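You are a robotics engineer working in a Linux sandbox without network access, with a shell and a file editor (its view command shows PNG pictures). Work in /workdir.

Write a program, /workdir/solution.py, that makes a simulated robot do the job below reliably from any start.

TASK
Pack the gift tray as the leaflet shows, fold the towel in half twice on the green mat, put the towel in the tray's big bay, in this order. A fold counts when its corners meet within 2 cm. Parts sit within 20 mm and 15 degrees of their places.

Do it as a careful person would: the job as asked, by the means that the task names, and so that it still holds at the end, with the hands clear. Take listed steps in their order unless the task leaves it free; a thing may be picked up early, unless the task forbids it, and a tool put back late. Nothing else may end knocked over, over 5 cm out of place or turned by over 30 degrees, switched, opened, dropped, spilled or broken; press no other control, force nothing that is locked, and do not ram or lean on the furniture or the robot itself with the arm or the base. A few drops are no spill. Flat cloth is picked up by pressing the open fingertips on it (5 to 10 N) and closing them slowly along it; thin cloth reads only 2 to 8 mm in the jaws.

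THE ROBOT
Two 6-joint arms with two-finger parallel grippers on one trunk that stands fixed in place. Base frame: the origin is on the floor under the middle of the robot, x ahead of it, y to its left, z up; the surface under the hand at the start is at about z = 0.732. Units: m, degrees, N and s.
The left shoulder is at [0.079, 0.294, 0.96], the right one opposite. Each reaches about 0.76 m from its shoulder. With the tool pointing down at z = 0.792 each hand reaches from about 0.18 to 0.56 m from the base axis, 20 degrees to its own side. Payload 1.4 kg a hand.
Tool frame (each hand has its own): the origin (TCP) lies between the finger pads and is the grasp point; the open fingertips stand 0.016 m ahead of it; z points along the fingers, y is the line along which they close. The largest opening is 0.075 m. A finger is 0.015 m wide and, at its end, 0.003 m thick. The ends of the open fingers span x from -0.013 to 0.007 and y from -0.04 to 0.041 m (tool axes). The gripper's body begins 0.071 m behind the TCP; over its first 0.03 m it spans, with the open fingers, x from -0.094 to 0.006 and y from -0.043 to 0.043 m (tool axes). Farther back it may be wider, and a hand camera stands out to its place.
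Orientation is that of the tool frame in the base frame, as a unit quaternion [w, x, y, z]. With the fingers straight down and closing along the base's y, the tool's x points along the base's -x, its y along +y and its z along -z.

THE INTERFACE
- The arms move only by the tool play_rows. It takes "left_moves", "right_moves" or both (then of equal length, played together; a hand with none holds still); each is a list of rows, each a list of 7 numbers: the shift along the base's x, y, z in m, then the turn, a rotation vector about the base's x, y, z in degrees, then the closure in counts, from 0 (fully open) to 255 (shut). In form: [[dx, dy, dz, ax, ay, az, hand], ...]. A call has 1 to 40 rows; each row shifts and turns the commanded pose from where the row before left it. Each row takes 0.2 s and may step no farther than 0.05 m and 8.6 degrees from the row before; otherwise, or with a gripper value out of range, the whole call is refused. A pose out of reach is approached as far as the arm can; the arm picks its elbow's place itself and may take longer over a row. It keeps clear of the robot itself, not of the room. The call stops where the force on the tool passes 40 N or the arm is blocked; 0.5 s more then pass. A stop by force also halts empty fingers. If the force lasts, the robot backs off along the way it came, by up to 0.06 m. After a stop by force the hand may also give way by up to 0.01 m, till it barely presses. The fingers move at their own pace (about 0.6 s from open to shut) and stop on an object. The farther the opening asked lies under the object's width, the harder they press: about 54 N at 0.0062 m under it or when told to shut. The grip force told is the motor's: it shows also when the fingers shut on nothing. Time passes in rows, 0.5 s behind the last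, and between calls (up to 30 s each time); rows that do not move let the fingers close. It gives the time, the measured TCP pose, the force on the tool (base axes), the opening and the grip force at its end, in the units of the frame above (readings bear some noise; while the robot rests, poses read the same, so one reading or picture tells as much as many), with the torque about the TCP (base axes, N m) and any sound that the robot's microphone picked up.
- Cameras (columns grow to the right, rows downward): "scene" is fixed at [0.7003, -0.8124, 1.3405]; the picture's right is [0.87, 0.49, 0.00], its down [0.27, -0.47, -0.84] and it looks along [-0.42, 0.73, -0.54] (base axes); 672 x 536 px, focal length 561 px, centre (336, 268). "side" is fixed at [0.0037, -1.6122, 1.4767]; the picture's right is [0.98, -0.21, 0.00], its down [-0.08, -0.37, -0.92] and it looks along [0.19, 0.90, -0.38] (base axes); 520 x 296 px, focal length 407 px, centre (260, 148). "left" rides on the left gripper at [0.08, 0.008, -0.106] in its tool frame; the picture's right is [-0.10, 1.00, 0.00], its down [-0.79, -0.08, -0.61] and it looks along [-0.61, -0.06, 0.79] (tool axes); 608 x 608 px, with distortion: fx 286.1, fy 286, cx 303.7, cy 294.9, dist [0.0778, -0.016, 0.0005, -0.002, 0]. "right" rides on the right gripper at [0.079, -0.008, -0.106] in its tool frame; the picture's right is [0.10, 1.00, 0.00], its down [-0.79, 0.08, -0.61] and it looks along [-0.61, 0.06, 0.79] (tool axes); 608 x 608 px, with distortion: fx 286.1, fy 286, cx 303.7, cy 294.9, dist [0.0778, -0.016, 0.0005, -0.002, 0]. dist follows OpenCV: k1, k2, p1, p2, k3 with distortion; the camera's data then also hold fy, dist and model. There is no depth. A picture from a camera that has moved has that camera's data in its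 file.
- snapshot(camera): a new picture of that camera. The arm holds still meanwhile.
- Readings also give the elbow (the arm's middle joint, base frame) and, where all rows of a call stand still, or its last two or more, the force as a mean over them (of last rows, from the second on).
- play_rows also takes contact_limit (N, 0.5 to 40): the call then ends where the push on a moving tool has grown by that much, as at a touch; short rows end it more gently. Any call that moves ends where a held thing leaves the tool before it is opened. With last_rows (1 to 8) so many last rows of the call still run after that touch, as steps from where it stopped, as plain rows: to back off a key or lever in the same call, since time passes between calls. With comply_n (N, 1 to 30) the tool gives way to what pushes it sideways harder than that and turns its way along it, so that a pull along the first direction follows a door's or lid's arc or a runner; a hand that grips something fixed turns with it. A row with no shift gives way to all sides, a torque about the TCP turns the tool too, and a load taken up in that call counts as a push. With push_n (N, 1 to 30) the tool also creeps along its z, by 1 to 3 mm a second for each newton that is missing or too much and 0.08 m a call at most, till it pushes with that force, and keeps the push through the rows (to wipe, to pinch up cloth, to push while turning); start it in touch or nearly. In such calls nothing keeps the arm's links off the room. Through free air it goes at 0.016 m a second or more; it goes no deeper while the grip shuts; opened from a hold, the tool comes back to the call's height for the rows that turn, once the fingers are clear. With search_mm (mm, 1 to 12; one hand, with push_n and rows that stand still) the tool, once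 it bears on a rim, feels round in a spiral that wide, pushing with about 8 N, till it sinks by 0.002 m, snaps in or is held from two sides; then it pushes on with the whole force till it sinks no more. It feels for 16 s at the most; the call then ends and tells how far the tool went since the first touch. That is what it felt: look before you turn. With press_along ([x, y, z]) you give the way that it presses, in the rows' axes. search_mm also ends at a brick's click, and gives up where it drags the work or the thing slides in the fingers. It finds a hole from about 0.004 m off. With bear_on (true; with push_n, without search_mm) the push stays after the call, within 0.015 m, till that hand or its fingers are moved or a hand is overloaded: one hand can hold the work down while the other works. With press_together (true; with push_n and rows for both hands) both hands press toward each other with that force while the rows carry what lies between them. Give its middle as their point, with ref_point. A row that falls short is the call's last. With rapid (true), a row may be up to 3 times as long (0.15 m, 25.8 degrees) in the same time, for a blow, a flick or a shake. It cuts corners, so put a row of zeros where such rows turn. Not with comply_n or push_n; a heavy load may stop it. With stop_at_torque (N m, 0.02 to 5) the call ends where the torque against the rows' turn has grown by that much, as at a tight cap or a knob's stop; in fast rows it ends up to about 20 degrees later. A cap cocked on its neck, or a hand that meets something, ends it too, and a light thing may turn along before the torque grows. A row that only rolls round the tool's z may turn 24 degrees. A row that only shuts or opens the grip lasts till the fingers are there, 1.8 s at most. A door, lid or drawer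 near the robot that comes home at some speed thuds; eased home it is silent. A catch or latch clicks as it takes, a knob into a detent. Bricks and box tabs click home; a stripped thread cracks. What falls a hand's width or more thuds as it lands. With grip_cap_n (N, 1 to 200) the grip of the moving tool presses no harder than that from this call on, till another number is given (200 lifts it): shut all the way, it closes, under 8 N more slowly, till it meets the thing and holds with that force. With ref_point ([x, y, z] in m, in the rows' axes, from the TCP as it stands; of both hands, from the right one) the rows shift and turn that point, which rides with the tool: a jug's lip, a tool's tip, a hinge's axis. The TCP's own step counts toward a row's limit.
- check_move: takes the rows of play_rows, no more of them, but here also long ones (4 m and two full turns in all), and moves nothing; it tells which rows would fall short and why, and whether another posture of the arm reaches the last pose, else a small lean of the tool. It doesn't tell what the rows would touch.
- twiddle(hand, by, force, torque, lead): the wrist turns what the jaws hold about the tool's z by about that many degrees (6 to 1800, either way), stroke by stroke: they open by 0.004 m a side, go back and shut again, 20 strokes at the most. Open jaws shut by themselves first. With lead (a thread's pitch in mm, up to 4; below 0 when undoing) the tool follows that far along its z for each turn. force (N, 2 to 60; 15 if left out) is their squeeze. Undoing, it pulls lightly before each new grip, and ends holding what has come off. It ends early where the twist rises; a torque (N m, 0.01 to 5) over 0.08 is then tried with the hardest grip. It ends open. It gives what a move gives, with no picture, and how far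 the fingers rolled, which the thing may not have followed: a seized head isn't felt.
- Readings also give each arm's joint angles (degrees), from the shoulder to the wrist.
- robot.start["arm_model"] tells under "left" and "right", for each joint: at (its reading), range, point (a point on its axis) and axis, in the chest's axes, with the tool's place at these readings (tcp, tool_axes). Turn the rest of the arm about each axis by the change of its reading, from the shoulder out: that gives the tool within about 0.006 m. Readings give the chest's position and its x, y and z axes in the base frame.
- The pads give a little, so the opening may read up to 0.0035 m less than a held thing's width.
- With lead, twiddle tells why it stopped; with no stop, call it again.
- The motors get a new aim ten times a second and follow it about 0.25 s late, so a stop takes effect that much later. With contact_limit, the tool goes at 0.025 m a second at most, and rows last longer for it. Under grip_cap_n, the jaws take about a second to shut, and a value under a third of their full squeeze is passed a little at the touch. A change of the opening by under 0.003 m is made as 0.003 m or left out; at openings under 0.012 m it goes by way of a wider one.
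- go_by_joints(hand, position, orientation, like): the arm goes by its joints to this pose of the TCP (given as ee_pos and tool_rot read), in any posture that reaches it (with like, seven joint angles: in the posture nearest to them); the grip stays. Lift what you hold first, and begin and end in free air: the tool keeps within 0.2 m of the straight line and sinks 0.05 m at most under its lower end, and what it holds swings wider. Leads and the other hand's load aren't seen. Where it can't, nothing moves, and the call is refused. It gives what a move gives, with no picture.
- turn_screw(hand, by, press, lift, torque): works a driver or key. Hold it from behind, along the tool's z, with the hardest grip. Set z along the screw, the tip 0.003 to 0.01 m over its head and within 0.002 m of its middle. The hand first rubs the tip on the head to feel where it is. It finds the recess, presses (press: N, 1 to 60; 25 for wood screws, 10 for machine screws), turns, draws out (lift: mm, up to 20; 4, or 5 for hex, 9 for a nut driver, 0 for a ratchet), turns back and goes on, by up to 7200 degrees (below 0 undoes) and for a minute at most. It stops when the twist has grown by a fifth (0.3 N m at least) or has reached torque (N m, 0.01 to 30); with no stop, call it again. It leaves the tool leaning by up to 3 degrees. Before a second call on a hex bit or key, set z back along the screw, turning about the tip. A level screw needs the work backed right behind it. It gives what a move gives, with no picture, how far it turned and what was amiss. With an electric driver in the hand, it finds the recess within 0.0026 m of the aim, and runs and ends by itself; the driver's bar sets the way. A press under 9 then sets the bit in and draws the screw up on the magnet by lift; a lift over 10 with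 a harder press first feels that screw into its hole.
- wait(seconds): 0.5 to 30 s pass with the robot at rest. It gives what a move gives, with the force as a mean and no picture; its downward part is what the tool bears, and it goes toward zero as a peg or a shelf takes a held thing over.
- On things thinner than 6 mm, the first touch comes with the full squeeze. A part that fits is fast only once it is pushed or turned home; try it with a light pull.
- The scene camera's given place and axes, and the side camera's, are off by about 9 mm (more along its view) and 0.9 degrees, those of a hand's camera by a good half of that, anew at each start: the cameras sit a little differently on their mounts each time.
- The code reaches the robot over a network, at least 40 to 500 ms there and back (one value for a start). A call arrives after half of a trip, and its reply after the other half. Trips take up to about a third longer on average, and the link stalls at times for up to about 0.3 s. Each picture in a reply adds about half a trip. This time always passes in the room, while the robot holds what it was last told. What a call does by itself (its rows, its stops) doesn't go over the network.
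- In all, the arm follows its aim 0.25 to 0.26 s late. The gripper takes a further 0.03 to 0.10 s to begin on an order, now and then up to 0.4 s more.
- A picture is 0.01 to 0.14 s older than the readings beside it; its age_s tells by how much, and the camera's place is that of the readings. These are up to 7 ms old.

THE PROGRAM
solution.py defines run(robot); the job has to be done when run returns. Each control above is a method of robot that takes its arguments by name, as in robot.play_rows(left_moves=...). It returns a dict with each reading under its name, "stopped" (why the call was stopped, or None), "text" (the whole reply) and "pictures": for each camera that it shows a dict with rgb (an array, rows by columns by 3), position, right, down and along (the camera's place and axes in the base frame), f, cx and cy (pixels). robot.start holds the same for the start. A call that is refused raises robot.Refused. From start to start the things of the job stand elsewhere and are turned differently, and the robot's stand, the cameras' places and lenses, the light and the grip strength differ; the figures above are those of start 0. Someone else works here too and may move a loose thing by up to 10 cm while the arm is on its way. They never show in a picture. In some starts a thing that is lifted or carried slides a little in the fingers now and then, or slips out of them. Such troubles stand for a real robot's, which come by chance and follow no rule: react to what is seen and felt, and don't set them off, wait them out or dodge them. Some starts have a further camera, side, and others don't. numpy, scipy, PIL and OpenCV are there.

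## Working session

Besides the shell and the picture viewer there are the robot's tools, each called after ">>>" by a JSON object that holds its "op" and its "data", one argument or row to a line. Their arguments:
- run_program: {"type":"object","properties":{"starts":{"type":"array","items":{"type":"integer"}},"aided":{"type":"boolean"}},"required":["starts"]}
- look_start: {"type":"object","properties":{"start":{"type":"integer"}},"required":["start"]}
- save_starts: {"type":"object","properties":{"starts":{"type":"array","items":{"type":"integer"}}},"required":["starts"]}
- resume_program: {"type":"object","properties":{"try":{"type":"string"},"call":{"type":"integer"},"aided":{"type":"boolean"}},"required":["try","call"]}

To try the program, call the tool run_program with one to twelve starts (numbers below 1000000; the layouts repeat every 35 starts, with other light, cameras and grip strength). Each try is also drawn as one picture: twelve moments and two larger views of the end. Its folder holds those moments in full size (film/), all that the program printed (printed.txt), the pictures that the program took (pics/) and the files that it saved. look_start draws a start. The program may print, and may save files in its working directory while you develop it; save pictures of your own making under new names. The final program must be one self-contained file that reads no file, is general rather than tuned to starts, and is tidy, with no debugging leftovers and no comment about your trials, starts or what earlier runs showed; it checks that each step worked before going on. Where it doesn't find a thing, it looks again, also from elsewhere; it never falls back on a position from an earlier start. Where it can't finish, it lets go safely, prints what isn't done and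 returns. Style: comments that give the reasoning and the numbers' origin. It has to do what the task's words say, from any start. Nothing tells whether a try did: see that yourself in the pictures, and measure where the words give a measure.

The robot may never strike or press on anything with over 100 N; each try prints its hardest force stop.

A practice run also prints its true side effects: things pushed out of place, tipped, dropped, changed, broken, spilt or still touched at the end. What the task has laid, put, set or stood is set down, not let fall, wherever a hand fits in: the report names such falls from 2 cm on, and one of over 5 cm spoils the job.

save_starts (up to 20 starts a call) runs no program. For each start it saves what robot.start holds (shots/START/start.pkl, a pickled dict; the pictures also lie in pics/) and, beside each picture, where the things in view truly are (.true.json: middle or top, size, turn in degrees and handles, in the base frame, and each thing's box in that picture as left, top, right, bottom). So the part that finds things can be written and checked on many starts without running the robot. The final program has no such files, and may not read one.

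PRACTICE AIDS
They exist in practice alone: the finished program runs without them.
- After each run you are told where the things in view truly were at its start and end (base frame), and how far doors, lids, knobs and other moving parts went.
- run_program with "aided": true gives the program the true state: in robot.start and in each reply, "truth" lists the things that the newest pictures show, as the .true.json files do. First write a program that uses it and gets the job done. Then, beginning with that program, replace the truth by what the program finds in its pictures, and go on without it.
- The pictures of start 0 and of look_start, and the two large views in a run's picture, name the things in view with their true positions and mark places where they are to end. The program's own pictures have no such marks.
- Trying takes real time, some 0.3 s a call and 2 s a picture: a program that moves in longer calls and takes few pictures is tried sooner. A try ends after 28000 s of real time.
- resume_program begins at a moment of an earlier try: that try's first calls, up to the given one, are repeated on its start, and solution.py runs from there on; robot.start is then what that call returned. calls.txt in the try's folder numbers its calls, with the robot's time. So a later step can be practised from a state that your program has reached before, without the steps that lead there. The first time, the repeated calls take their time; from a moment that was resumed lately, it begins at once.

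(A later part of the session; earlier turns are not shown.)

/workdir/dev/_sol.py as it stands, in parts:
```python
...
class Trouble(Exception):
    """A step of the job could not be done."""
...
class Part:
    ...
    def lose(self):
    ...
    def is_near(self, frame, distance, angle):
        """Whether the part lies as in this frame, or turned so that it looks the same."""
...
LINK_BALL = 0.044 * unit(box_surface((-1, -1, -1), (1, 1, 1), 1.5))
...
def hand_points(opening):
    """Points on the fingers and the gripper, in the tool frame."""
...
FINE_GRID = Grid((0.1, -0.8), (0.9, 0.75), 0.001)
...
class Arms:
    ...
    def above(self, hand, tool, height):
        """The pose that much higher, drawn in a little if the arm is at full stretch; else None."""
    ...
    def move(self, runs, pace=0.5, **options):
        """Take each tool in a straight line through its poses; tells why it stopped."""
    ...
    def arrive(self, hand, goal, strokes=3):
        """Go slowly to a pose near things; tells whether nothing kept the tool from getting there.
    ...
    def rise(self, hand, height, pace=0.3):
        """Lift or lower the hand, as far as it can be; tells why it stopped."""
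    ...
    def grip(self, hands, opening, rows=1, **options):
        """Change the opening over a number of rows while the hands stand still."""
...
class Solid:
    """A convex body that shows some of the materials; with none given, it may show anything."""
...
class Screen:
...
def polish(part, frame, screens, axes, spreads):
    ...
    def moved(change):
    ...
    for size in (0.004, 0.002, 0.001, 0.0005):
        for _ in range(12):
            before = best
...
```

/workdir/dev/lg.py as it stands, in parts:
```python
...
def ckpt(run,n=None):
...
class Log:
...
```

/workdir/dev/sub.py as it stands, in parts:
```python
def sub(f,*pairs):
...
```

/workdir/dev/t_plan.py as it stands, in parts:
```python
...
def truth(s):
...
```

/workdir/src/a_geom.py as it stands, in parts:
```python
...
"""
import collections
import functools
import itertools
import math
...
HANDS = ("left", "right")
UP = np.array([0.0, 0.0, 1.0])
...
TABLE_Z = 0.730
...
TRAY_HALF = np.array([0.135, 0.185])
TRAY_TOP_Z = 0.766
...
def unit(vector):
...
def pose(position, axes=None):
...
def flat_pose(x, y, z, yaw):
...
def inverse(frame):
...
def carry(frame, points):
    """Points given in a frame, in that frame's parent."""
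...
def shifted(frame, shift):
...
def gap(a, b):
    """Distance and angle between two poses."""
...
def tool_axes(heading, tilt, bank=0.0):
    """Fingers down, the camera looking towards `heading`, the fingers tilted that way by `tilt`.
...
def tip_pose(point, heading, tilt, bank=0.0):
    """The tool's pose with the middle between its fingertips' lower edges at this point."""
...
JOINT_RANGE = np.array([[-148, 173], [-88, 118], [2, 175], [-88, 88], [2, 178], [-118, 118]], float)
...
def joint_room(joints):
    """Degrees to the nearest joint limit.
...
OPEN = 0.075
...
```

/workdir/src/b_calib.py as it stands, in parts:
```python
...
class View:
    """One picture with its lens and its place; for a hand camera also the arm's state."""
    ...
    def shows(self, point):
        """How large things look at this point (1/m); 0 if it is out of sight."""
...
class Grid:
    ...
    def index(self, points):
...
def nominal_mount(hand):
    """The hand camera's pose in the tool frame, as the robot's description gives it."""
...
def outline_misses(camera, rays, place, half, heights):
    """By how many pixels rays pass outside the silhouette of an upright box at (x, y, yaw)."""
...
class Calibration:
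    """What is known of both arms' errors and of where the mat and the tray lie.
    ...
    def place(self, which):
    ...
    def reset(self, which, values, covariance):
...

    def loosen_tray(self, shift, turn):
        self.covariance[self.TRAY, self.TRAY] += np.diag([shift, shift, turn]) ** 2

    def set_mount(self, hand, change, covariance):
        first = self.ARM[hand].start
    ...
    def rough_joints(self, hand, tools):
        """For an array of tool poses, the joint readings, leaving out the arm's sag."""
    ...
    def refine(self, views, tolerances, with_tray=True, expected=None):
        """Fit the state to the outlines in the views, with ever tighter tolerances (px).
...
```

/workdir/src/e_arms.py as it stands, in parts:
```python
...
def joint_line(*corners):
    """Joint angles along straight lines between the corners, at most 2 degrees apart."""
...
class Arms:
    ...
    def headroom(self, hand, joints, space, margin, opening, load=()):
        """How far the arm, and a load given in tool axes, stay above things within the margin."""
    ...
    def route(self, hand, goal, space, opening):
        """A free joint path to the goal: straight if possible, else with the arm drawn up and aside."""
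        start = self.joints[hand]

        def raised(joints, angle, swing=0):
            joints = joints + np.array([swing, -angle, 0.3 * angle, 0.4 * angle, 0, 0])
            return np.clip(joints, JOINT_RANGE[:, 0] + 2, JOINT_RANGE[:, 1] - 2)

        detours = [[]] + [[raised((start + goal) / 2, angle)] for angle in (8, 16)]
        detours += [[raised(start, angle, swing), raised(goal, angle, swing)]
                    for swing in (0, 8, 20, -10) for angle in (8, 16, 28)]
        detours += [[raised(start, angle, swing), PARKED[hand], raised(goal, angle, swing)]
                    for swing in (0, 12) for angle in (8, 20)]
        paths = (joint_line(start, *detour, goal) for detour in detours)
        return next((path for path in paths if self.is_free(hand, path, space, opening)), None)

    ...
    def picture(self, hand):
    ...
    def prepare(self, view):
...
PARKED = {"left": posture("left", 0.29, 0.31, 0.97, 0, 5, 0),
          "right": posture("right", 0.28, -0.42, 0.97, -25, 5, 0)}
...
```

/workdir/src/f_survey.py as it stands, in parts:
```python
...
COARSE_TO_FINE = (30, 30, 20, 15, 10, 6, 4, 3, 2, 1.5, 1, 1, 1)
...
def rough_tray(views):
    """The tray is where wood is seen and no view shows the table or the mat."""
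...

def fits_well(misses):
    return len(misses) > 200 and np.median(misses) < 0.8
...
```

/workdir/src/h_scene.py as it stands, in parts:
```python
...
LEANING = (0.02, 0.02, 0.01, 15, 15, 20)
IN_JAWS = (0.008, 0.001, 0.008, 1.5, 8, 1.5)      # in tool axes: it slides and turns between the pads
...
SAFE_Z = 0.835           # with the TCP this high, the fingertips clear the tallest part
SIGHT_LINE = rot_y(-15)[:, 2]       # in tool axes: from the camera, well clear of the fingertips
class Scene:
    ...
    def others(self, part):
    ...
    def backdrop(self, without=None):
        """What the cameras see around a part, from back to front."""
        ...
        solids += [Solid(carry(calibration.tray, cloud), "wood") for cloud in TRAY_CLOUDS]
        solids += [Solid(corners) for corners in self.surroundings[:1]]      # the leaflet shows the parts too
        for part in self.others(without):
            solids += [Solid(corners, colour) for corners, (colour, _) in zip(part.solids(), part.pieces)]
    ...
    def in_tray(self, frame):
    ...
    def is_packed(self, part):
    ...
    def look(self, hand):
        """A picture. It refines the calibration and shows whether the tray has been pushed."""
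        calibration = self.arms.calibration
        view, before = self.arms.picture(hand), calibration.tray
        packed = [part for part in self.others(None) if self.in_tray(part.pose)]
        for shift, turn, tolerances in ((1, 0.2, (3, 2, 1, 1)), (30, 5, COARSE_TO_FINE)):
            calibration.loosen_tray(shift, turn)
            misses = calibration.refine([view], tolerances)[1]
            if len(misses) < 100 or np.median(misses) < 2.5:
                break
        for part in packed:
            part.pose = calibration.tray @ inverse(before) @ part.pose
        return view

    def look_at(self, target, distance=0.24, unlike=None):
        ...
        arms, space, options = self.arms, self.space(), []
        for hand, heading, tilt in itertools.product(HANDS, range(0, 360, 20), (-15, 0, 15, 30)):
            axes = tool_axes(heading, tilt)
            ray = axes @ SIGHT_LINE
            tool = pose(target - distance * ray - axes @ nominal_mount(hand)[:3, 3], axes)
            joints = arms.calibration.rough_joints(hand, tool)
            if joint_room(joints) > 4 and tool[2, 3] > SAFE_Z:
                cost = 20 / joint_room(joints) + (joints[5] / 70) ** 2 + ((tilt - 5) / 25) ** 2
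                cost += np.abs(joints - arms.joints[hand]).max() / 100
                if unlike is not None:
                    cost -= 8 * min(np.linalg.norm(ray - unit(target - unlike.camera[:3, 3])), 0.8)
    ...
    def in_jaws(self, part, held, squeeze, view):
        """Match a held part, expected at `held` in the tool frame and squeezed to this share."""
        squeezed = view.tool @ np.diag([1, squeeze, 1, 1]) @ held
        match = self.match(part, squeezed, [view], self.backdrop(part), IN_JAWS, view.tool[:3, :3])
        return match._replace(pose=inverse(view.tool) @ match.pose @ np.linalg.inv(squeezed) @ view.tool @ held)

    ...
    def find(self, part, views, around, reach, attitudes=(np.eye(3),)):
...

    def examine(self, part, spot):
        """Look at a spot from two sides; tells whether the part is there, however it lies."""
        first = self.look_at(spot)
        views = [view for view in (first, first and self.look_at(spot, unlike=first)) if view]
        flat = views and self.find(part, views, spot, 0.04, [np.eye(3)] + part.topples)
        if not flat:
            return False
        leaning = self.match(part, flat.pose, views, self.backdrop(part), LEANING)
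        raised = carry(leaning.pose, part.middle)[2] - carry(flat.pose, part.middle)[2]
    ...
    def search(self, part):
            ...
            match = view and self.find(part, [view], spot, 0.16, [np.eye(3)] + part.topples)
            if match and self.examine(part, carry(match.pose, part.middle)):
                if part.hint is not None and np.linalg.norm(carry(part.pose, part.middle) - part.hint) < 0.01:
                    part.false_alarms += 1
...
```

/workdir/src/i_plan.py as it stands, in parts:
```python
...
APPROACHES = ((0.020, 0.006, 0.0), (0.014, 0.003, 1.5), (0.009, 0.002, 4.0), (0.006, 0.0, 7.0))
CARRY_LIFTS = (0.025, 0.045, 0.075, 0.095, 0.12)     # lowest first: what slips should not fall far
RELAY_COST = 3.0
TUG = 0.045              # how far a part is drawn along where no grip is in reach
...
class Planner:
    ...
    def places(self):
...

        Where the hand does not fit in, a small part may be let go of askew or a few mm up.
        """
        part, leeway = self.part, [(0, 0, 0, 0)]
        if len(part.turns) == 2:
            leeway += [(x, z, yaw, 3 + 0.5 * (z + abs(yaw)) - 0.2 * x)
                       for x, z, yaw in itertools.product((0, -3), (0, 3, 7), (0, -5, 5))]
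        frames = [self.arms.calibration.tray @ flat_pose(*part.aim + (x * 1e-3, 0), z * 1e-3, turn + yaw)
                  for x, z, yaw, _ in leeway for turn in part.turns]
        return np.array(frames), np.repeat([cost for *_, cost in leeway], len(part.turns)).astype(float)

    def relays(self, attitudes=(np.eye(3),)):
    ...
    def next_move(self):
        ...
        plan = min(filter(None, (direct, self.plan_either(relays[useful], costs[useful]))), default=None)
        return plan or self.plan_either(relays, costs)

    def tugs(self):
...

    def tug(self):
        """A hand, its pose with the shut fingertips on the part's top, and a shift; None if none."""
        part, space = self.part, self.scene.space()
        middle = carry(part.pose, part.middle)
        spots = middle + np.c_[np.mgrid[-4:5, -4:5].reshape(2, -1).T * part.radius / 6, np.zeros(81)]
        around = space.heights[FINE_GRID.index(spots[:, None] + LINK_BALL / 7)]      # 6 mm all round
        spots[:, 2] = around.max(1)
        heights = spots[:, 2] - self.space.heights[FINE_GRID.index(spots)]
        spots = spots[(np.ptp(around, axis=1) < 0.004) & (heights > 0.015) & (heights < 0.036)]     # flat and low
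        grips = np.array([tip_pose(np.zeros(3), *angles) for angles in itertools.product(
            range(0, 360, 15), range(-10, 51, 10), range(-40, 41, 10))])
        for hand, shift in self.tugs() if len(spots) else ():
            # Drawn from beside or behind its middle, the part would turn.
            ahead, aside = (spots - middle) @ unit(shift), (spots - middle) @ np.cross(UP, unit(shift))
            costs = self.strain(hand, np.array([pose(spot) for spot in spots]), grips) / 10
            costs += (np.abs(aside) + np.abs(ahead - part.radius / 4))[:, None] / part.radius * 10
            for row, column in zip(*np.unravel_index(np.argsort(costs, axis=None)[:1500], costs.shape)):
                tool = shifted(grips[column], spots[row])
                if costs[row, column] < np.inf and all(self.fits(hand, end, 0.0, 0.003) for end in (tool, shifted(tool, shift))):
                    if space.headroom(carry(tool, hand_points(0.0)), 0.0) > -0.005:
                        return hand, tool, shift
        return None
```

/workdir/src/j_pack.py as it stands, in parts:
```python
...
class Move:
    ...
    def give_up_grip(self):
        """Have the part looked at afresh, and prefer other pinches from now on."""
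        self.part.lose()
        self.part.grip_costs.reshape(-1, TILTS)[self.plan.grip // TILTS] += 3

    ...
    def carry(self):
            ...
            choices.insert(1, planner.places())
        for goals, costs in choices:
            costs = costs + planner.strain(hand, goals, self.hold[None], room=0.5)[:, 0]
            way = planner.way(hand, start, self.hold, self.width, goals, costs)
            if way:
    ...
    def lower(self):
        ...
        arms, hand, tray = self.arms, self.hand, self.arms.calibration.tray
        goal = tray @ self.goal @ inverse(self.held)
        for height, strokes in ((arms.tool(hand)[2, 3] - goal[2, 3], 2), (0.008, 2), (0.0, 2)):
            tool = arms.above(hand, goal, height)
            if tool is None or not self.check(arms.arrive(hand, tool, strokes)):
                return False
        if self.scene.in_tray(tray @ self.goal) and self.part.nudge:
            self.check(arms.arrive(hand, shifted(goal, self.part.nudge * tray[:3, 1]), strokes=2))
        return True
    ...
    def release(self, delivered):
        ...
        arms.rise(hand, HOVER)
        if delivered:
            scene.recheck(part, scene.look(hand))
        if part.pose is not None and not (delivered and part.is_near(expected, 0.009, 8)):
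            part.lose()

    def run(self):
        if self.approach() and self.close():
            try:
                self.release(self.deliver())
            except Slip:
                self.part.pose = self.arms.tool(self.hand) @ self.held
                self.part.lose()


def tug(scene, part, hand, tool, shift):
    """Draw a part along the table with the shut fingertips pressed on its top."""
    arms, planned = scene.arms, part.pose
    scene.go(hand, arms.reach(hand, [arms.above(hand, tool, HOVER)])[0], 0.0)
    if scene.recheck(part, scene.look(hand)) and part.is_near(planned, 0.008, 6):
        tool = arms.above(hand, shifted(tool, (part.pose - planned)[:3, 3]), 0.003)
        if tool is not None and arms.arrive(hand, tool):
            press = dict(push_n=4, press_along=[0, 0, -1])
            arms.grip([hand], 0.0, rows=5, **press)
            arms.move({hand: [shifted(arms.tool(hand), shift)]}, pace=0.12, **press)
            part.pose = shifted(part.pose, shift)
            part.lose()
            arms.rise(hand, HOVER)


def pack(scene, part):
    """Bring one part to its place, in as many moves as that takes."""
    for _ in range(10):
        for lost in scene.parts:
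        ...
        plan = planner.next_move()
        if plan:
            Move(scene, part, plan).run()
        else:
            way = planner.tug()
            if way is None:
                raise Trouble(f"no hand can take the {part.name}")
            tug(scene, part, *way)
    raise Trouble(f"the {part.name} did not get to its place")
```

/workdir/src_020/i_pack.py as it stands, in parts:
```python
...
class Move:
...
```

View /workdir/pics/m.png

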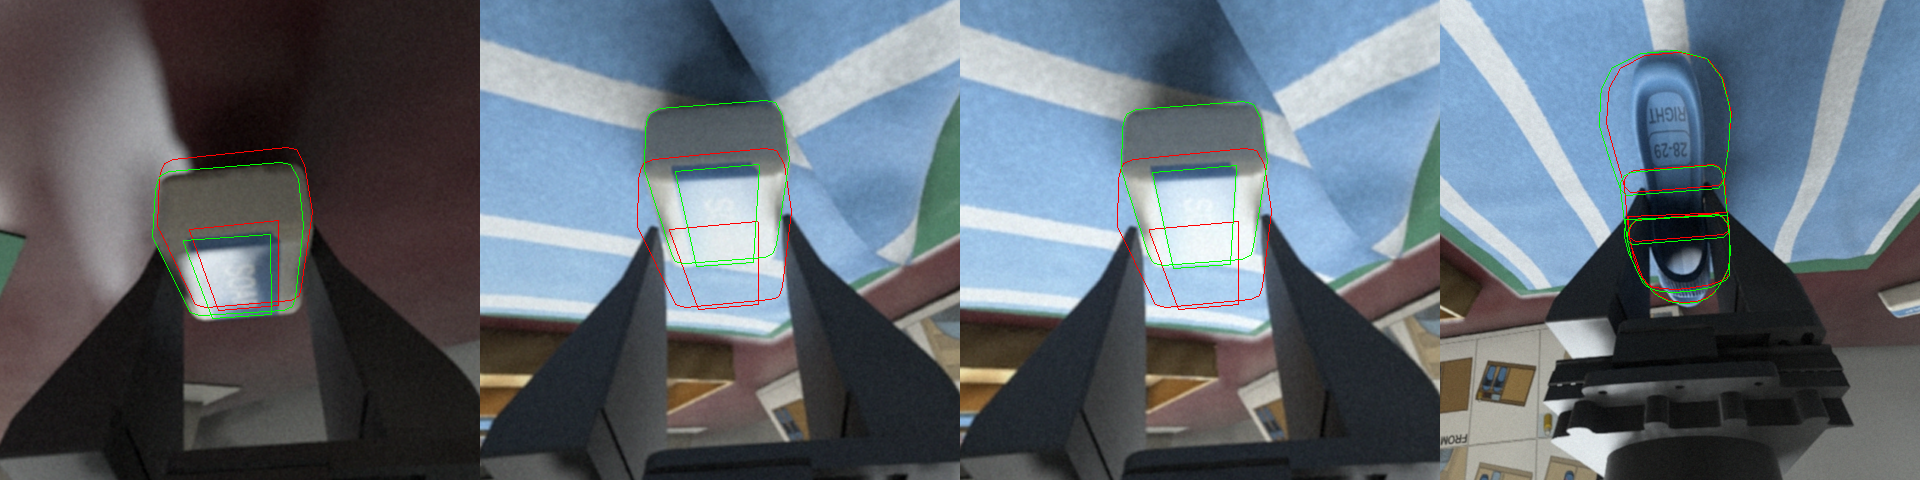

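```bash
cd /workdir && awk '/^#114 /{p=1} /^#134 /{p=0} p{print substr($0,1,150)}' runs/024_start23/out.txt | grep -v snap | sed 's/t[0-9.]* ([0-9+.]*)//' | cut -c1-140; cat dev/allplan.sh dev/t_plan.py
```

```text
RECHECK right slide True (482,40,736|-1 t0) err [-4  3 -1] yaw -1 truetilt 0 q0.88 s1.00 
#115  6  r [0.4467, 0.0449, 0.7678] [ 43  58  66  39 104  41] F [-0.7, -1.1, 0.8] w 0.0749 0.0  
#116  3  r [0.4454, 0.0437, 0.7618] [ 43  59  66  38 104  42] F [-9.2, -7.9, 0.5] w 0.0749 0.1  
#117  3  r [0.4464, 0.045, 0.7632] [ 43  59  66  39 104  42] F [-2.1, -2.8, 0.7] w 0.0749 0.1  
#118  2  r [0.4453, 0.045, 0.763] [ 43  59  66  39 104  42] F [-1.0, 1.3, 1.2] w 0.0316 54.8  
#119  5  r [0.4435, 0.0419, 0.7789] [ 43  58  65  43 104  42] F [-0.5, -0.9, -1.1] w 0.0316 54.5  
INHAND right slide (480,36,750|-2 t2) err [-2 -1 -2] yaw 0 truetilt 1 q0.81 s0.94 w 0.0316
#121  7  r [0.4442, 0.0421, 0.829] [ 43  54  59  52 104  42] F [1.2, 1.6, -0.9] w 0.0316 54.8  
#122  30  r [0.4291, -0.4691, 0.8416] [-26  26 104  30  80 -26] F [-5.6, 3.7, -0.3] w 0.0312 53.8  
INHAND right slide (467,-466,814|1 t1) err [-3 -1 -1] yaw -1 truetilt 0 q0.83 s0.92 w 0.0312
#124  3  r [0.4292, -0.4751, 0.8409] [-27  26 105  28  80 -26] F [2.7, -1.5, -1.8] w 0.0312 54.1  
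#125  11  r [0.4296, -0.4766, 0.7776] [-27  34 110  15  80 -26] F [-1.2, 1.1, 2.9] w 0.0312 53.8  
#126  4  r [0.4303, -0.4756, 0.7699] [-27  35 111  13  80 -26] F [-1.1, 0.6, 2.7] w 0.0312 54.1  
#127  4  r [0.4302, -0.476, 0.7666] [-27  35 111  12  80 -26] F [-2.1, 0.9, 8.2] w 0.0312 53.9  
#128  3  r [0.4302, -0.4763, 0.7664] [-27  36 110  13  80 -26] F [-4.0, 1.9, 8.1] w 0.0312 54.1  
#129  2  r [0.4306, -0.4759, 0.7675] [-27  35 110  13  80 -26] F [-0.3, -0.7, 1.3] w 0.0663 0.0  
#130  8  r [0.4235, -0.4719, 0.8072] [-27  30 108  23  80 -26] F [-0.3, -0.3, -1.0] w 0.0663 0.0  
RECHECK right slide True (476,-471,735|3 t0) err [  7   3 -12] yaw 0 truetilt 8 q0.91 s1.00 
PLAN right slide right c5.7 tilt18 pin [-36.   0.  14.] hd0 w59 o68 goal (464,-473,735|0 t0) 1.0s
#132  3  r [0.4394, -0.475, 0.8441] [-26  30  98  34  81 -27] F [-3.2, 0.5, 0.3] w 0.069 0.2  
RECHECK right slide True (474,-472,735|2 t0) err [  5   2 -12] yaw -0 truetilt 8 q0.99 s1.00 
(python3 t_plan.py $(seq 0 17) > /tmp/a.txt &  python3 t_plan.py $(seq 18 34) > /tmp/b.txt; wait); cat /tmp/a.txt /tmp/b.txt | awk '/^[0-9]/{s=$1} /NONE|LEEWAY|SKEW|h-*90 pin.18|c1[7-9]\.|c[2-9][0-9]\./{print s, $0}'
from ld import *
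import json,glob,sys
def truth(s):
    T={}
    for k in (s,s+35):
        for f in glob.glob(f'../shots/{k}/pics/*.true.json'):
            for t in json.load(open(f))['things']: T[t['name']]=t
    return T
def setup(s):
    T=truth(s); arms=Arms(FakeRobot(pickle.load(open(f'../shots/{s}/start.pkl','rb')))); m=T['green mat']['top']; c=arms.calibration
    c.state[48:]=[m[0]*1e3,m[1]*1e3,0,m[0]*1e3,m[1]*1e3-425,0]; sc=Scene(arms)
    L=T.get('leaflet',dict(centre=[m[0]+.33,m[1]-.15],yaw=-90))
    sc.surroundings=[carry(flat_pose(*L['centre'][:2],TABLE_Z,L['yaw']+90),LEAFLET),carry(c.mat,box_corners((-.6,.508,0),(.7,.9,1))),carry(c.tray,NEIGHBOURS)]
    for p,n in zip(sc.parts,NAMES): t=T[n]; p.pose=flat_pose(*t['centre'][:2],t['foot_top_z'][0],t['yaw']+(90 if 'slide' in n else 0))
    return sc
def desc(p,pl):
    g=p.grips[pl.grip]; tilt=np.degrees(np.arcsin(-(p.pose@g)[2,0])); pin=(g[:3,3]+g[:3,:3]@PINCH)*1e3
    return '%s c%.1f t%d h%d pin(%d,%d,%d) w%d o%d%s'%(pl.hand[0],pl.cost,tilt,round(np.degrees(np.arctan2(-g[0,1],g[1,1]))),*pin.round(),p.width(pl.grip)*1e3,pl.opening*1e3,' SKEW' if p.holds[pl.grip]!=pl.grip else '')
def why(sc,p):
    P=Planner(sc,p); st=P.strain('left',p.pose[None],p.grips)[0]; gs=np.flatnonzero(np.isfinite(st)); n=[]
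    for sp in (Space([]),Space(sc.surroundings+ROBOT_SOLIDS),P.space): P.space=sp; n.append(sum(bool(P.approach('left',g)) for g in gs))
    return f'({p.pose[0,3]:.3f},{p.pose[1,3]:.3f},{yaw_of(p.pose):.0f}) r={np.linalg.norm(p.pose[:2,3]-ARM_BASE["left"][:2]):.3f} ik {len(gs)} table/walls/all {n}'
if __name__=='__main__':
  for s in map(int,sys.argv[1:]):
    sc=setup(s); t=time.time(); L=[]
    for p in sc.parts:
        txt=p.name[:7]+':'; home=Planner(sc,p).places()[0][0]
        for k in range(3):
            pl=Planner(sc,p).next_move()
            if pl is None: 
                t1=time.time(); w=Planner(sc,p).tug()
                if w is None: txt+=' NONE!!! '+why(sc,p); break
                txt+=' TUG %s %s %s z%s %.0fs'%(w[0],carry(inverse(p.pose)@w[1],(0,0,.016)).round(3),w[2].round(3),w[1][:3,2].round(2),time.time()-t1); p.pose=shifted(p.pose,w[2]); continue
            txt+=' '+desc(p,pl); p.pose=pl.goal
            if sc.in_tray(pl.goal):
                if np.linalg.norm(pl.goal[:3,3]-home[:3,3])>.001: txt+=' LEEWAY'+str(((pl.goal[:3,3]-home[:3,3])*1e3).round())+str(round(yaw_of(pl.goal)))
                break
            txt+=' ->(%.2f,%.2f,%d)'%(*pl.goal[:2,3],yaw_of(pl.goal))
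        p.pose=home; L.append(txt)
        if p.name=='brush': p.pose=shifted(p.pose,(0,.007,0))
    print(s,'%.0fs'%(time.time()-t),'\n   '.join(L),flush=True)
```

```bash
cd /workdir/dev && cat > t_a.py <<'E'
from t_plan import *
M={}
for s in range(35):
    T=truth(s); m=T['green mat']['top']; L=T.get('leaflet'); M.setdefault((round(m[0]*1e3),round(m[1]*1e3)),[]).append(s)
for k in sorted(M): print(k,M[k])
E
python3 t_a.py; cat sub.py; cat t_tc.py
```

```text
(345, -65) [0, 8]
(345, -15) [34]
(345, 35) [11]
(345, 135) [3, 33]
(395, -65) [1, 4, 10]
(395, -15) [2, 6, 9, 16, 17, 22, 32]
(395, 135) [12, 24, 27]
(445, -65) [18, 20, 25]
(445, -15) [7, 13, 14, 15, 31]
(445, 35) [26, 28, 29, 30]
(445, 85) [5]
(495, -15) [21]
(495, 35) [19]
(495, 85) [23]
def sub(f,*pairs):
    f='/workdir/'+f; s=open(f).read()
    for a,b in zip(pairs[::2],pairs[1::2]):
        assert s.count(a)==1,(f,a,s.count(a)); s=s.replace(a,b)
    open(f,'w').write(s)
import pickle,sys,numpy as np
for run in sys.argv[1:]:
    d=pickle.load(open(f'/workdir/runs/{run}/log.pkl','rb')); last=None
    for e in d['log']:
        t=next((t for t in e['truth'] if t['name']=='towel'),None)
        if t:
            c=np.array(t.get('own_corners') or t['corners'])
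            if last is not None and np.abs(c-last).max()>.002: print(run,e['n'],e.get('part'),e.get('kind'),((c-last)*1e3).round().tolist())
            last=c
```

```bash
cd /workdir && cp -r src src_024 && cd dev && cat > p.py <<'E'
from sub import sub
sub('src/e_arms.py',
'''        """A free joint path to the goal: straight if possible, else with the arm drawn up and aside."""
        start = self.joints[hand]

        def raised(joints, angle, swing=0):
            joints = joints + np.array([swing, -angle, 0.3 * angle, 0.4 * angle, 0, 0])
            return np.clip(joints, JOINT_RANGE[:, 0] + 2, JOINT_RANGE[:, 1] - 2)

        detours = [[]] + [[raised((start + goal) / 2, angle)] for angle in (8, 16)]
        detours += [[raised(start, angle, swing), raised(goal, angle, swing)]
                    for swing in (0, 8, 20, -10) for angle in (8, 16, 28)]
        detours += [[raised(start, angle, swing), PARKED[hand], raised(goal, angle, swing)]
                    for swing in (0, 12) for angle in (8, 20)]
        paths = (joint_line(start, *detour, goal) for detour in detours)
''','''        """A free joint path to the goal: straight if possible, else with the arm drawn up and aside."""
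        start = self.joints[hand]

        def aside(joints, up, out=0, swing=0):
            joints = joints + up * np.array([0, -1, 0.3, 0.4, 0, 0]) + (swing, out, -out, 0, 0, 0)
            return np.clip(joints, JOINT_RANGE[:, 0] + 2, JOINT_RANGE[:, 1] - 2)

        steps = sorted(itertools.product((8, 16, 0, 28), (0, 12, 24, -12), (0, 8, 20, -10)), key=np.linalg.norm)
        detours = [[aside((start + goal) / 2, up)] for up in (0, 8, 16)]
        detours += [[aside(start, *step), aside(goal, *step)] for step in steps]
        detours += [[aside(start, *step), PARKED[hand], aside(goal, *step)] for step in steps]
        paths = (joint_line(start, *detour, goal) for detour in detours)
''')
sub('src/b_calib.py',
'''    def loosen_tray(self, shift, turn):
        self.covariance[self.TRAY, self.TRAY] += np.diag([shift, shift, turn]) ** 2

''','')
sub('src/f_survey.py',
'''def fits_well(''','''def tray_misfit(view, place):
    """Of the strips along a tray's outline, the share that shows table inside it or wood outside."""
    pixels = np.argwhere(view.clear[::6, ::6]) * 6
    rays = view.rays(pixels[:, ::-1])
    misses = outline_misses(view.camera, rays, place, TRAY_HALF, [TABLE_Z, TRAY_TOP_Z])
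    steep = unit(rays) @ view.camera[2, :3] < -0.5
    strips = tuple(pixels[steep & (np.abs(np.abs(misses) - 25) < 15)].T)
    outside = misses[steep & (np.abs(np.abs(misses) - 25) < 15)] > 0
    wrong = np.where(outside, view.wood[strips], (view.table | view.green)[strips])
    return wrong.sum() / (len(wrong) + 100)


def fits_well(''')
sub('src/h_scene.py',
'''        solids += [Solid(corners) for corners in self.surroundings[:1]]      # the leaflet shows the parts too
''','''        solids += [Solid(corners) for corners in self.surroundings[::2]]     # leaflet, neighbours: any colour
''',
'''        """A picture. It refines the calibration and shows whether the tray has been pushed."""
        calibration = self.arms.calibration
        view, before = self.arms.picture(hand), calibration.tray
        packed = [part for part in self.others(None) if self.in_tray(part.pose)]
        for shift, turn, tolerances in ((1, 0.2, (3, 2, 1, 1)), (30, 5, COARSE_TO_FINE)):
            calibration.loosen_tray(shift, turn)
            misses = calibration.refine([view], tolerances)[1]
            if len(misses) < 100 or np.median(misses) < 2.5:
                break
        for part in packed:
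            part.pose = calibration.tray @ inverse(before) @ part.pose
        return view
''','''        """A picture. It refines the calibration and shows whether the tray has been moved."""
        calibration, view = self.arms.calibration, self.arms.picture(hand)
        if tray_misfit(view, calibration.place(Calibration.TRAY)) > 0.15:
            self.follow_tray(view)
        calibration.refine([view], (3, 2, 1, 1))
        return view

    def follow_tray(self, view):
        """Find the tray anew, if this view leaves no doubt where it is; what is in it goes along."""
        calibration = self.arms.calibration
        before, packed = calibration.tray, [part for part in self.others(None) if self.in_tray(part.pose)]
        trial = copy.deepcopy(calibration)
        trial.reset(Calibration.TRAY, rough_tray([view]), np.diag([20, 20, 4]) ** 2)
        trial.refine([view], COARSE_TO_FINE)
        if tray_misfit(view, trial.place(Calibration.TRAY)) < 0.05 and gap(before, trial.tray)[0] < 0.12:
            calibration.state, calibration.covariance = trial.state, trial.covariance
            for part in packed:
                part.pose = calibration.tray @ inverse(before) @ part.pose
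''',
'''        for hand, heading, tilt in itertools.product(HANDS, range(0, 360, 20), (-15, 0, 15, 30)):
            axes = tool_axes(heading, tilt)
            ray = axes @ SIGHT_LINE
            tool = pose(target - distance * ray - axes @ nominal_mount(hand)[:3, 3], axes)
            joints = arms.calibration.rough_joints(hand, tool)
            if joint_room(joints) > 4 and tool[2, 3] > SAFE_Z:
                cost = 20 / joint_room(joints) + (joints[5] / 70) ** 2 + ((tilt - 5) / 25) ** 2
                cost += np.abs(joints - arms.joints[hand]).max() / 100
''','''        for hand, heading, tilt, extra in itertools.product(HANDS, range(0, 360, 20), (-15, 0, 15, 30), (0, 0.08)):
            axes = tool_axes(heading, tilt)
            ray = axes @ SIGHT_LINE
            tool = pose(target - (distance + extra) * ray - axes @ nominal_mount(hand)[:3, 3], axes)
            joints = arms.calibration.rough_joints(hand, tool)
            if joint_room(joints) > 4 and tool[2, 3] > SAFE_Z:
                cost = 20 / joint_room(joints) + (joints[5] / 70) ** 2 + ((tilt - 5) / 25) ** 2
                cost += np.abs(joints - arms.joints[hand]).max() / 100 + 40 * extra
''',
'''        squeezed = view.tool @ np.diag([1, squeeze, 1, 1]) @ held
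        match = self.match(part, squeezed, [view], self.backdrop(part), IN_JAWS, view.tool[:3, :3])
''','''        squeezed, solids = view.tool @ np.diag([1, squeeze, 1, 1]) @ held, self.backdrop(part)
        matches = [self.match(part, shifted(squeezed, -sunk * UP), [view], solids, IN_JAWS, view.tool[:3, :3])
                   for sunk in (0.0, 0.016)]
        # Having slid far down is the less likely, so it has to fit better by a tenth.
        match = matches[int(matches[1].score > 1.1 * abs(matches[0].score))]
''',
'''    def examine(self, part, spot):
        """Look at a spot from two sides; tells whether the part is there, however it lies."""
        first = self.look_at(spot)
        views = [view for view in (first, first and self.look_at(spot, unlike=first)) if view]
        flat = views and self.find(part, views, spot, 0.04, [np.eye(3)] + part.topples)
        if not flat:
            return False
''','''    def examine(self, part, spot, view):
        """Add a view of a spot from another side; tells whether the part is there, however it lies."""
        views = [view, self.look_at(spot, unlike=view) or view]
        flat = self.find(part, views, spot, 0.04, [np.eye(3)] + part.topples)
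        if not flat:
            return False
''',
'''            if match and self.examine(part, carry(match.pose, part.middle)):
''','''            spot = match and carry(match.pose, part.middle)
            if match and self.examine(part, spot, view if view.shows(spot) > 3.5 else self.look_at(spot) or view):
''')
sub('src/a_geom.py','import collections\n','import collections\nimport copy\n')
sub('src/i_plan.py',
'''CARRY_LIFTS = (0.025, 0.045, 0.075, 0.095, 0.12)     # lowest first: what slips should not fall far
''','''# What slips out should not fall far, but what slides 2 cm down in the jaws must still clear the towel.
CARRY_LIFTS = (0.038, 0.048, 0.075, 0.095, 0.12)
''',
'''        Where the hand does not fit in, a small part may be let go of askew or a few mm up.
        """
        part, leeway = self.part, [(0, 0, 0, 0)]
        if len(part.turns) == 2:
            leeway += [(x, z, yaw, 3 + 0.5 * (z + abs(yaw)) - 0.2 * x)
                       for x, z, yaw in itertools.product((0, -3), (0, 3, 7), (0, -5, 5))]
        frames = [self.arms.calibration.tray @ flat_pose(*part.aim + (x * 1e-3, 0), z * 1e-3, turn + yaw)
                  for x, z, yaw, _ in leeway for turn in part.turns]
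        return np.array(frames), np.repeat([cost for *_, cost in leeway], len(part.turns)).astype(float)
''','''        A part gives way to its neighbours by a few mm. Where the hand does not fit in, a small one
        may also be let go of askew or a few mm up.
        """
        part, leeway = self.part, [(0, y, 0, 0, 0.3 * abs(y)) for y in (0, -3, 3, -6)]
        if len(part.turns) == 2:
            leeway += [(x, 0, z, yaw, 3 + 0.5 * (z + abs(yaw)) - 0.2 * x)
                       for x, z, yaw in itertools.product((0, -3), (0, 3, 7), (0, -5, 5))]
        frames, costs = [], []
        for x, y, z, yaw, cost in leeway:
            frames += [self.arms.calibration.tray @ flat_pose(*part.aim + (x * 1e-3, y * 1e-3), z * 1e-3, turn + yaw)
                       for turn in part.turns]
            tight = sum(self.space.headroom(carry(frames[-1], part.surface), margin) < -0.002
                        for margin in (0.0, 0.002, 0.004))
            costs += [cost + 1.5 * tight] * len(part.turns)
        return np.array(frames), np.array(costs) - min(costs)
''',
'''    def tug(self):
        """A hand, its pose with the shut fingertips on the part's top, and a shift; None if none."""
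        part, space = self.part, self.scene.space()
        middle = carry(part.pose, part.middle)
        spots = middle + np.c_[np.mgrid[-4:5, -4:5].reshape(2, -1).T * part.radius / 6, np.zeros(81)]
        around = space.heights[FINE_GRID.index(spots[:, None] + LINK_BALL / 7)]      # 6 mm all round
        spots[:, 2] = around.max(1)
        heights = spots[:, 2] - self.space.heights[FINE_GRID.index(spots)]
        spots = spots[(np.ptp(around, axis=1) < 0.004) & (heights > 0.015) & (heights < 0.036)]     # flat and low
        grips = np.array([tip_pose(np.zeros(3), *angles) for angles in itertools.product(
            range(0, 360, 15), range(-10, 51, 10), range(-40, 41, 10))])
        for hand, shift in self.tugs() if len(spots) else ():
            # Drawn from beside or behind its middle, the part would turn.
            ahead, aside = (spots - middle) @ unit(shift), (spots - middle) @ np.cross(UP, unit(shift))
            costs = self.strain(hand, np.array([pose(spot) for spot in spots]), grips) / 10
            costs += (np.abs(aside) + np.abs(ahead - part.radius / 4))[:, None] / part.radius * 10
            for row, column in zip(*np.unravel_index(np.argsort(costs, axis=None)[:1500], costs.shape)):
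                tool = shifted(grips[column], spots[row])
                if costs[row, column] < np.inf and all(self.fits(hand, end, 0.0, 0.003) for end in (tool, shifted(tool, shift))):
                    if space.headroom(carry(tool, hand_points(0.0)), 0.0) > -0.005:
                        return hand, tool, shift
        return None
''','''    def touches(self, space, shift):
        """Where shut fingertips can move the part that way, with costs: on foam, or else behind it."""
        part, forward = self.part, unit(shift)
        ahead, aside = np.mgrid[-12:7, -4:5].reshape(2, -1) * part.radius / 8
        spots = carry(part.pose, part.middle) + ahead[:, None] * forward + aside[:, None] * np.cross(UP, forward)
        ground = self.space.heights[FINE_GRID.index(spots)]
        around = space.heights[FINE_GRID.index(spots[:, None] + LINK_BALL / 7)] - ground[:, None]    # 6 mm all round
        if part.soft:
            usable = (np.ptp(around, axis=1) < 0.004) & (around.min(1) > 0.015) & (around.max(1) < 0.036)
            spots[:, 2] = ground + around.max(1)
            aside = np.abs(aside) + np.abs(ahead - part.radius / 4)       # drawn from behind, it would turn
        else:
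            usable = (around.max(1) < 0.002) & (space.heights[FINE_GRID.index(spots + 0.015 * forward)] > ground + 0.008)
            spots[:, 2] = ground + 0.008
        return spots[usable], np.abs(aside[usable]) / part.radius * 10

    def tug(self):
        """A hand, its pose with the shut fingertips at the part, and a shift; None if there is none."""
        space, dent = self.scene.space(), 0.005 if self.part.soft else -0.002
        grips = np.array([tip_pose(np.zeros(3), *angles) for angles in itertools.product(
            range(0, 360, 15), range(-10, 51, 10), range(-60, 61, 10))])
        for hand, shift in self.tugs():
            spots, costs = self.touches(space, shift)
            costs = costs[:, None] + self.strain(hand, np.reshape([pose(s) for s in spots], (-1, 4, 4)), grips) / 10
            for row, column in zip(*np.unravel_index(np.argsort(costs, axis=None)[:1500], costs.shape)):
                tool = shifted(grips[column], spots[row])
                if (costs[row, column] < np.inf and space.headroom(carry(tool, hand_points(0.0)), 0.0) > -dent
                        and all(self.fits(hand, end, 0.0, 0.003) for end in (tool, shifted(tool, shift)))):
                    return hand, tool, shift if self.part.soft else shift + 0.01 * unit(shift)
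        return None
''')
E
python3 p.py && cat > t_a.py <<'E'
from lg import *
import sys,glob
for run in sorted(glob.glob('../runs/024_*')):
    L=Log(run.split('/')[-1]); c=L.arms.calibration; s0=c.state.copy(); R=[]
    for e in L.L:
        if 'camera' not in e: continue
        v=L.arms.prepare(View(e['pic'],e['cam'],e['joints'],e['slack'],e['opening'])); pl=c.place(c.TRAY)
        R.append([e['n'],tray_misfit(v,pl)]+[tray_misfit(v,pl+d) for d in ((.03,0,0),(0,.03,0),(-.05,-.05,0))])
    R=np.array(R); print(run,R[np.argsort(-R[:,1])[:3],:2].round(2).tolist(),(R[:,2:]>.15).sum(0),len(R))
sc=ckpt('024_start10',42); arms=sc.arms
print(arms.route('left',np.array([ -5.8821,1.4583,136.1628,34.7724,85.8486,-38.1086]),sc.space(),OPEN) is None)
E
python3 t_a.py; python3 t_plan.py 21 23
```

```text
../runs/024_start10 [[200.0, 0.07], [286.0, 0.01], [262.0, 0.0]] [11  6 13] 65
../runs/024_start13 [[229.0, 0.06], [232.0, 0.02], [178.0, 0.01]] [7 8 6] 65
../runs/024_start21 [[269.0, 0.02], [260.0, 0.01], [209.0, 0.0]] [ 7 12 16] 61
../runs/024_start23 [[269.0, 0.07], [151.0, 0.03], [154.0, 0.02]] [14 25 28] 76
../runs/024_start34 [[223.0, 0.05], [184.0, 0.01], [136.0, 0.0]] [6 6 5] 58
../runs/024_start7 [[212.0, 0.07], [262.0, 0.0], [176.0, 0.0]] [7 6 9] 53
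False
21 9s left sl: l c6.6 t18 h180 pin(-26,0,14) w61 o75 ->(0.43,-0.01,80) r c2.0 t18 h0 pin(-36,0,14) w59 o75
   right s: l c6.4 t18 h0 pin(-36,0,14) w59 o75 ->(0.49,-0.01,0) r c2.1 t21 h0 pin(-36,0,14) w60 o75
   soap: TUG left [ 0.044 -0.005  0.008] [-0.027  0.048  0.   ] z[ 0.87 -0.   -0.5 ] 2s l c22.3 t48 h78 pin(0,0,20) w64 o75 SKEW ->(0.49,-0.01,-100) r c3.1 t24 h90 pin(0,0,14) w60 o75 LEEWAY[ 0. -3.  0.]-90
   brush: l c10.2 t29 h-90 pin(0,0,11) w59 o75 ->(0.49,-0.01,80) r c5.0 t26 h-90 pin(0,6,11) w59 o75
   bottle: l c8.6 t33 h-90 pin(0,0,45) w30 o50 ->(0.49,-0.01,59) r c2.7 t36 h-30 pin(0,0,45) w30 o50
23 8s left sl: l c6.5 t18 h180 pin(-26,0,14) w61 o75 ->(0.43,0.04,80) r c1.9 t18 h0 pin(-36,0,14) w59 o75
   right s: l c6.5 t18 h0 pin(-36,0,14) w59 o75 ->(0.49,0.04,0) r c2.2 t21 h0 pin(-36,0,14) w60 o75
   soap: TUG left [0.043 0.002 0.009] [-0.028 -0.048  0.   ] z[ 0.86 -0.14 -0.49] 2s l c16.3 t51 h-90 pin(0,7,20) w60 o75 ->(0.46,-0.01,80) r c2.4 t18 h-90 pin(0,0,20) w60 o75
   brush: l c7.7 t29 h90 pin(0,0,11) w59 o75 ->(0.46,0.04,-80) r c1.6 t24 h90 pin(0,0,11) w59 o75
   bottle: l c7.2 t29 h180 pin(0,0,45) w30 o50 ->(0.46,0.09,160) r c1.8 t26 h-120 pin(0,0,45) w30 o50
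```

```bash
cd /workdir/dev && cat > p.py <<'E'
from sub import sub
sub('src/h_scene.py',
'''        flat = self.find(part, views, spot, 0.04, [np.eye(3)] + part.topples)
        if not flat:
            return False
        leaning = self.match(part, flat.pose, views, self.backdrop(part), LEANING)
        raised = carry(leaning.pose, part.middle)[2] - carry(flat.pose, part.middle)[2]
        leans = raised > 0.004 and leaning.score > 1.03 * flat.score
        part.pose = leaning.pose if leans else flat.pose
        return True
''','''        flat = self.find(part, views, spot, 0.04, [np.eye(3)] + part.topples)
        if flat:
            part.pose = self.flat_or_leaning(part, flat, views)
        return bool(flat)

    def flat_or_leaning(self, part, flat, views):
        """Two views tell whether a part that matches lying flat does so, or leans on something."""
        leaning = self.match(part, flat.pose, views, self.backdrop(part), LEANING)
        raised = carry(leaning.pose, part.middle)[2] - carry(flat.pose, part.middle)[2]
        return leaning.pose if raised > 0.004 and leaning.score > 1.03 * flat.score else flat.pose

    def inspect(self, part, view):
        """Add a view from another side to see how a part has come to rest."""
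        views = [view, self.look_at(carry(part.pose, part.middle), unlike=view) or view]
        part.pose = self.flat_or_leaning(part, self.match(part, part.pose, views, self.backdrop(part)), views)
''')
sub('src/i_plan.py',
'''        return plan or self.plan_either(relays, costs)
''','''        plan = plan or self.plan_either(relays, costs)
        if not plan and self.part.pose[2, 2] < -0.5:       # upside down, it is first laid on its side
            plan = self.plan_either(*self.relays(self.part.topples[:-1]))
        return plan
''')
sub('src/j_pack.py',
'''        for goals, costs in choices:
            costs = costs + planner.strain(hand, goals, self.hold[None], room=0.5)[:, 0]
''','''        for (goals, costs), spare in itertools.product(choices, (0.0, 0.005)):
            goals = goals + spare * (pose(UP) - np.eye(4))       # the fingertips may now reach lower
            costs = costs + planner.strain(hand, goals, self.hold[None], room=0.5)[:, 0]
''',
'''        goal = tray @ self.goal @ inverse(self.held)
        for height, strokes in ((arms.tool(hand)[2, 3] - goal[2, 3], 2), (0.008, 2), (0.0, 2)):
            tool = arms.above(hand, goal, height)
            if tool is None or not self.check(arms.arrive(hand, tool, strokes)):
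                return False
        if self.scene.in_tray(tray @ self.goal) and self.part.nudge:
''','''        goal, in_tray = tray @ self.goal @ inverse(self.held), self.scene.in_tray(tray @ self.goal)
        for height in (arms.tool(hand)[2, 3] - goal[2, 3], 0.008, 0.0):
            tool = arms.above(hand, goal, height)
            if tool is None:
                return False
            if not self.check(arms.arrive(hand, tool, strokes=2)):
                return height < 0.01 and not in_tray      # on the towel there is nothing else to meet
        if in_tray and self.part.nudge:
''',
'''        if delivered:
            scene.recheck(part, scene.look(hand))
        if part.pose is not None and not (delivered and part.is_near(expected, 0.009, 8)):
            part.lose()

    def run(self):
        if self.approach() and self.close():
            try:
                self.release(self.deliver())
            except Slip:
                self.part.pose = self.arms.tool(self.hand) @ self.held
                self.part.lose()
''','''        view = scene.look(hand)
        if delivered:
            scene.recheck(part, view)
        if part.pose is not None:
            if not (delivered and part.is_near(expected, 0.009, 8)):
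                part.lose()
            elif scene.in_tray(part.pose):
                scene.inspect(part, view)

    def run(self):
        try:
            if not (self.approach() and self.close()):
                return
        except Trouble:
            return self.give_up_grip()
        try:
            try:
                delivered = self.deliver()
            except Trouble:
                delivered = False
            self.release(delivered)
        except Slip:
            self.part.pose = self.arms.tool(self.hand) @ self.held
            self.part.lose()
''',
'''        self.part.lose()
        self.part.grip_costs''','''        if self.part.pose is not None:
            self.part.lose()
        self.part.grip_costs''',
'''    """Draw a part along the table with the shut fingertips pressed on its top."""
''','''    """Move a part along the table with the shut fingertips: pressed on foam, or else from behind."""
''',
'''        tool = arms.above(hand, shifted(tool, (part.pose - planned)[:3, 3]), 0.003)
        if tool is not None and arms.arrive(hand, tool):
            press = dict(push_n=4, press_along=[0, 0, -1])
            arms.grip([hand], 0.0, rows=5, **press)
            arms.move({hand: [shifted(arms.tool(hand), shift)]}, pace=0.12, **press)
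            part.pose = shifted(part.pose, shift)
            part.lose()
            arms.rise(hand, HOVER)
''','''        tool = shifted(tool, (part.pose - planned)[:3, 3])
        if all(end is not None and arms.arrive(hand, end) for end in (arms.above(hand, tool, z) for z in (0.03, 0.002))):
            press = dict(push_n=4, press_along=[0, 0, -1]) if part.soft else {}
            arms.grip([hand], 0.0, rows=5, **press)
            arms.move({hand: [shifted(arms.tool(hand), shift)]}, pace=0.12, **press)
            part.pose = shifted(part.pose, shift)
        part.lose()


def clear_around(scene, part):
    """Move the nearest loose neighbour that can be taken onto the towel; tells whether one was."""
    loose = [other for other in scene.others(part) if not scene.is_packed(other)]
    for other in sorted(loose, key=lambda other: gap(other.pose, part.pose)[0]):
        planner = Planner(scene, other)
        plan = gap(other.pose, part.pose)[0] < 0.2 and planner.plan_either(*planner.relays())
        if plan:
            Move(scene, other, plan).run()
            return True
    return False
''',
'''        if plan:
            Move(scene, part, plan).run()
        else:
            way = planner.tug()
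            if way is None:
                raise Trouble(f"no hand can take the {part.name}")
            tug(scene, part, *way)
''','''        way = None if plan else planner.tug()
        if plan:
            Move(scene, part, plan).run()
        elif way:
            tug(scene, part, *way)
        elif not clear_around(scene, part):
            raise Trouble(f"no hand can take the {part.name}")
''',
'for _ in range(10):','for _ in range(12):')
E
python3 p.py; sed -i 's/^spy(Scene,.examine.*$/&\nspy(Scene,"inspect",lambda s,a,r,t:out("INSPECTED",a[0].name,perr(s,a[0],a[0].pose),s.is_packed(a[0])))\nspy(Scene,"follow_tray",lambda s,a,r,t:out("!TRAY",show(s.arms.calibration.tray)))\nspy(Planner,"tug",lambda s,a,r,t:out("TUG",s.part.name,r and (r[0],r[2])))/' spy.py; grep -n "INSPECTED" spy.py
```

```text
29:spy(Scene,"inspect",lambda s,a,r,t:out("INSPECTED",a[0].name,perr(s,a[0],a[0].pose),s.is_packed(a[0])))
```

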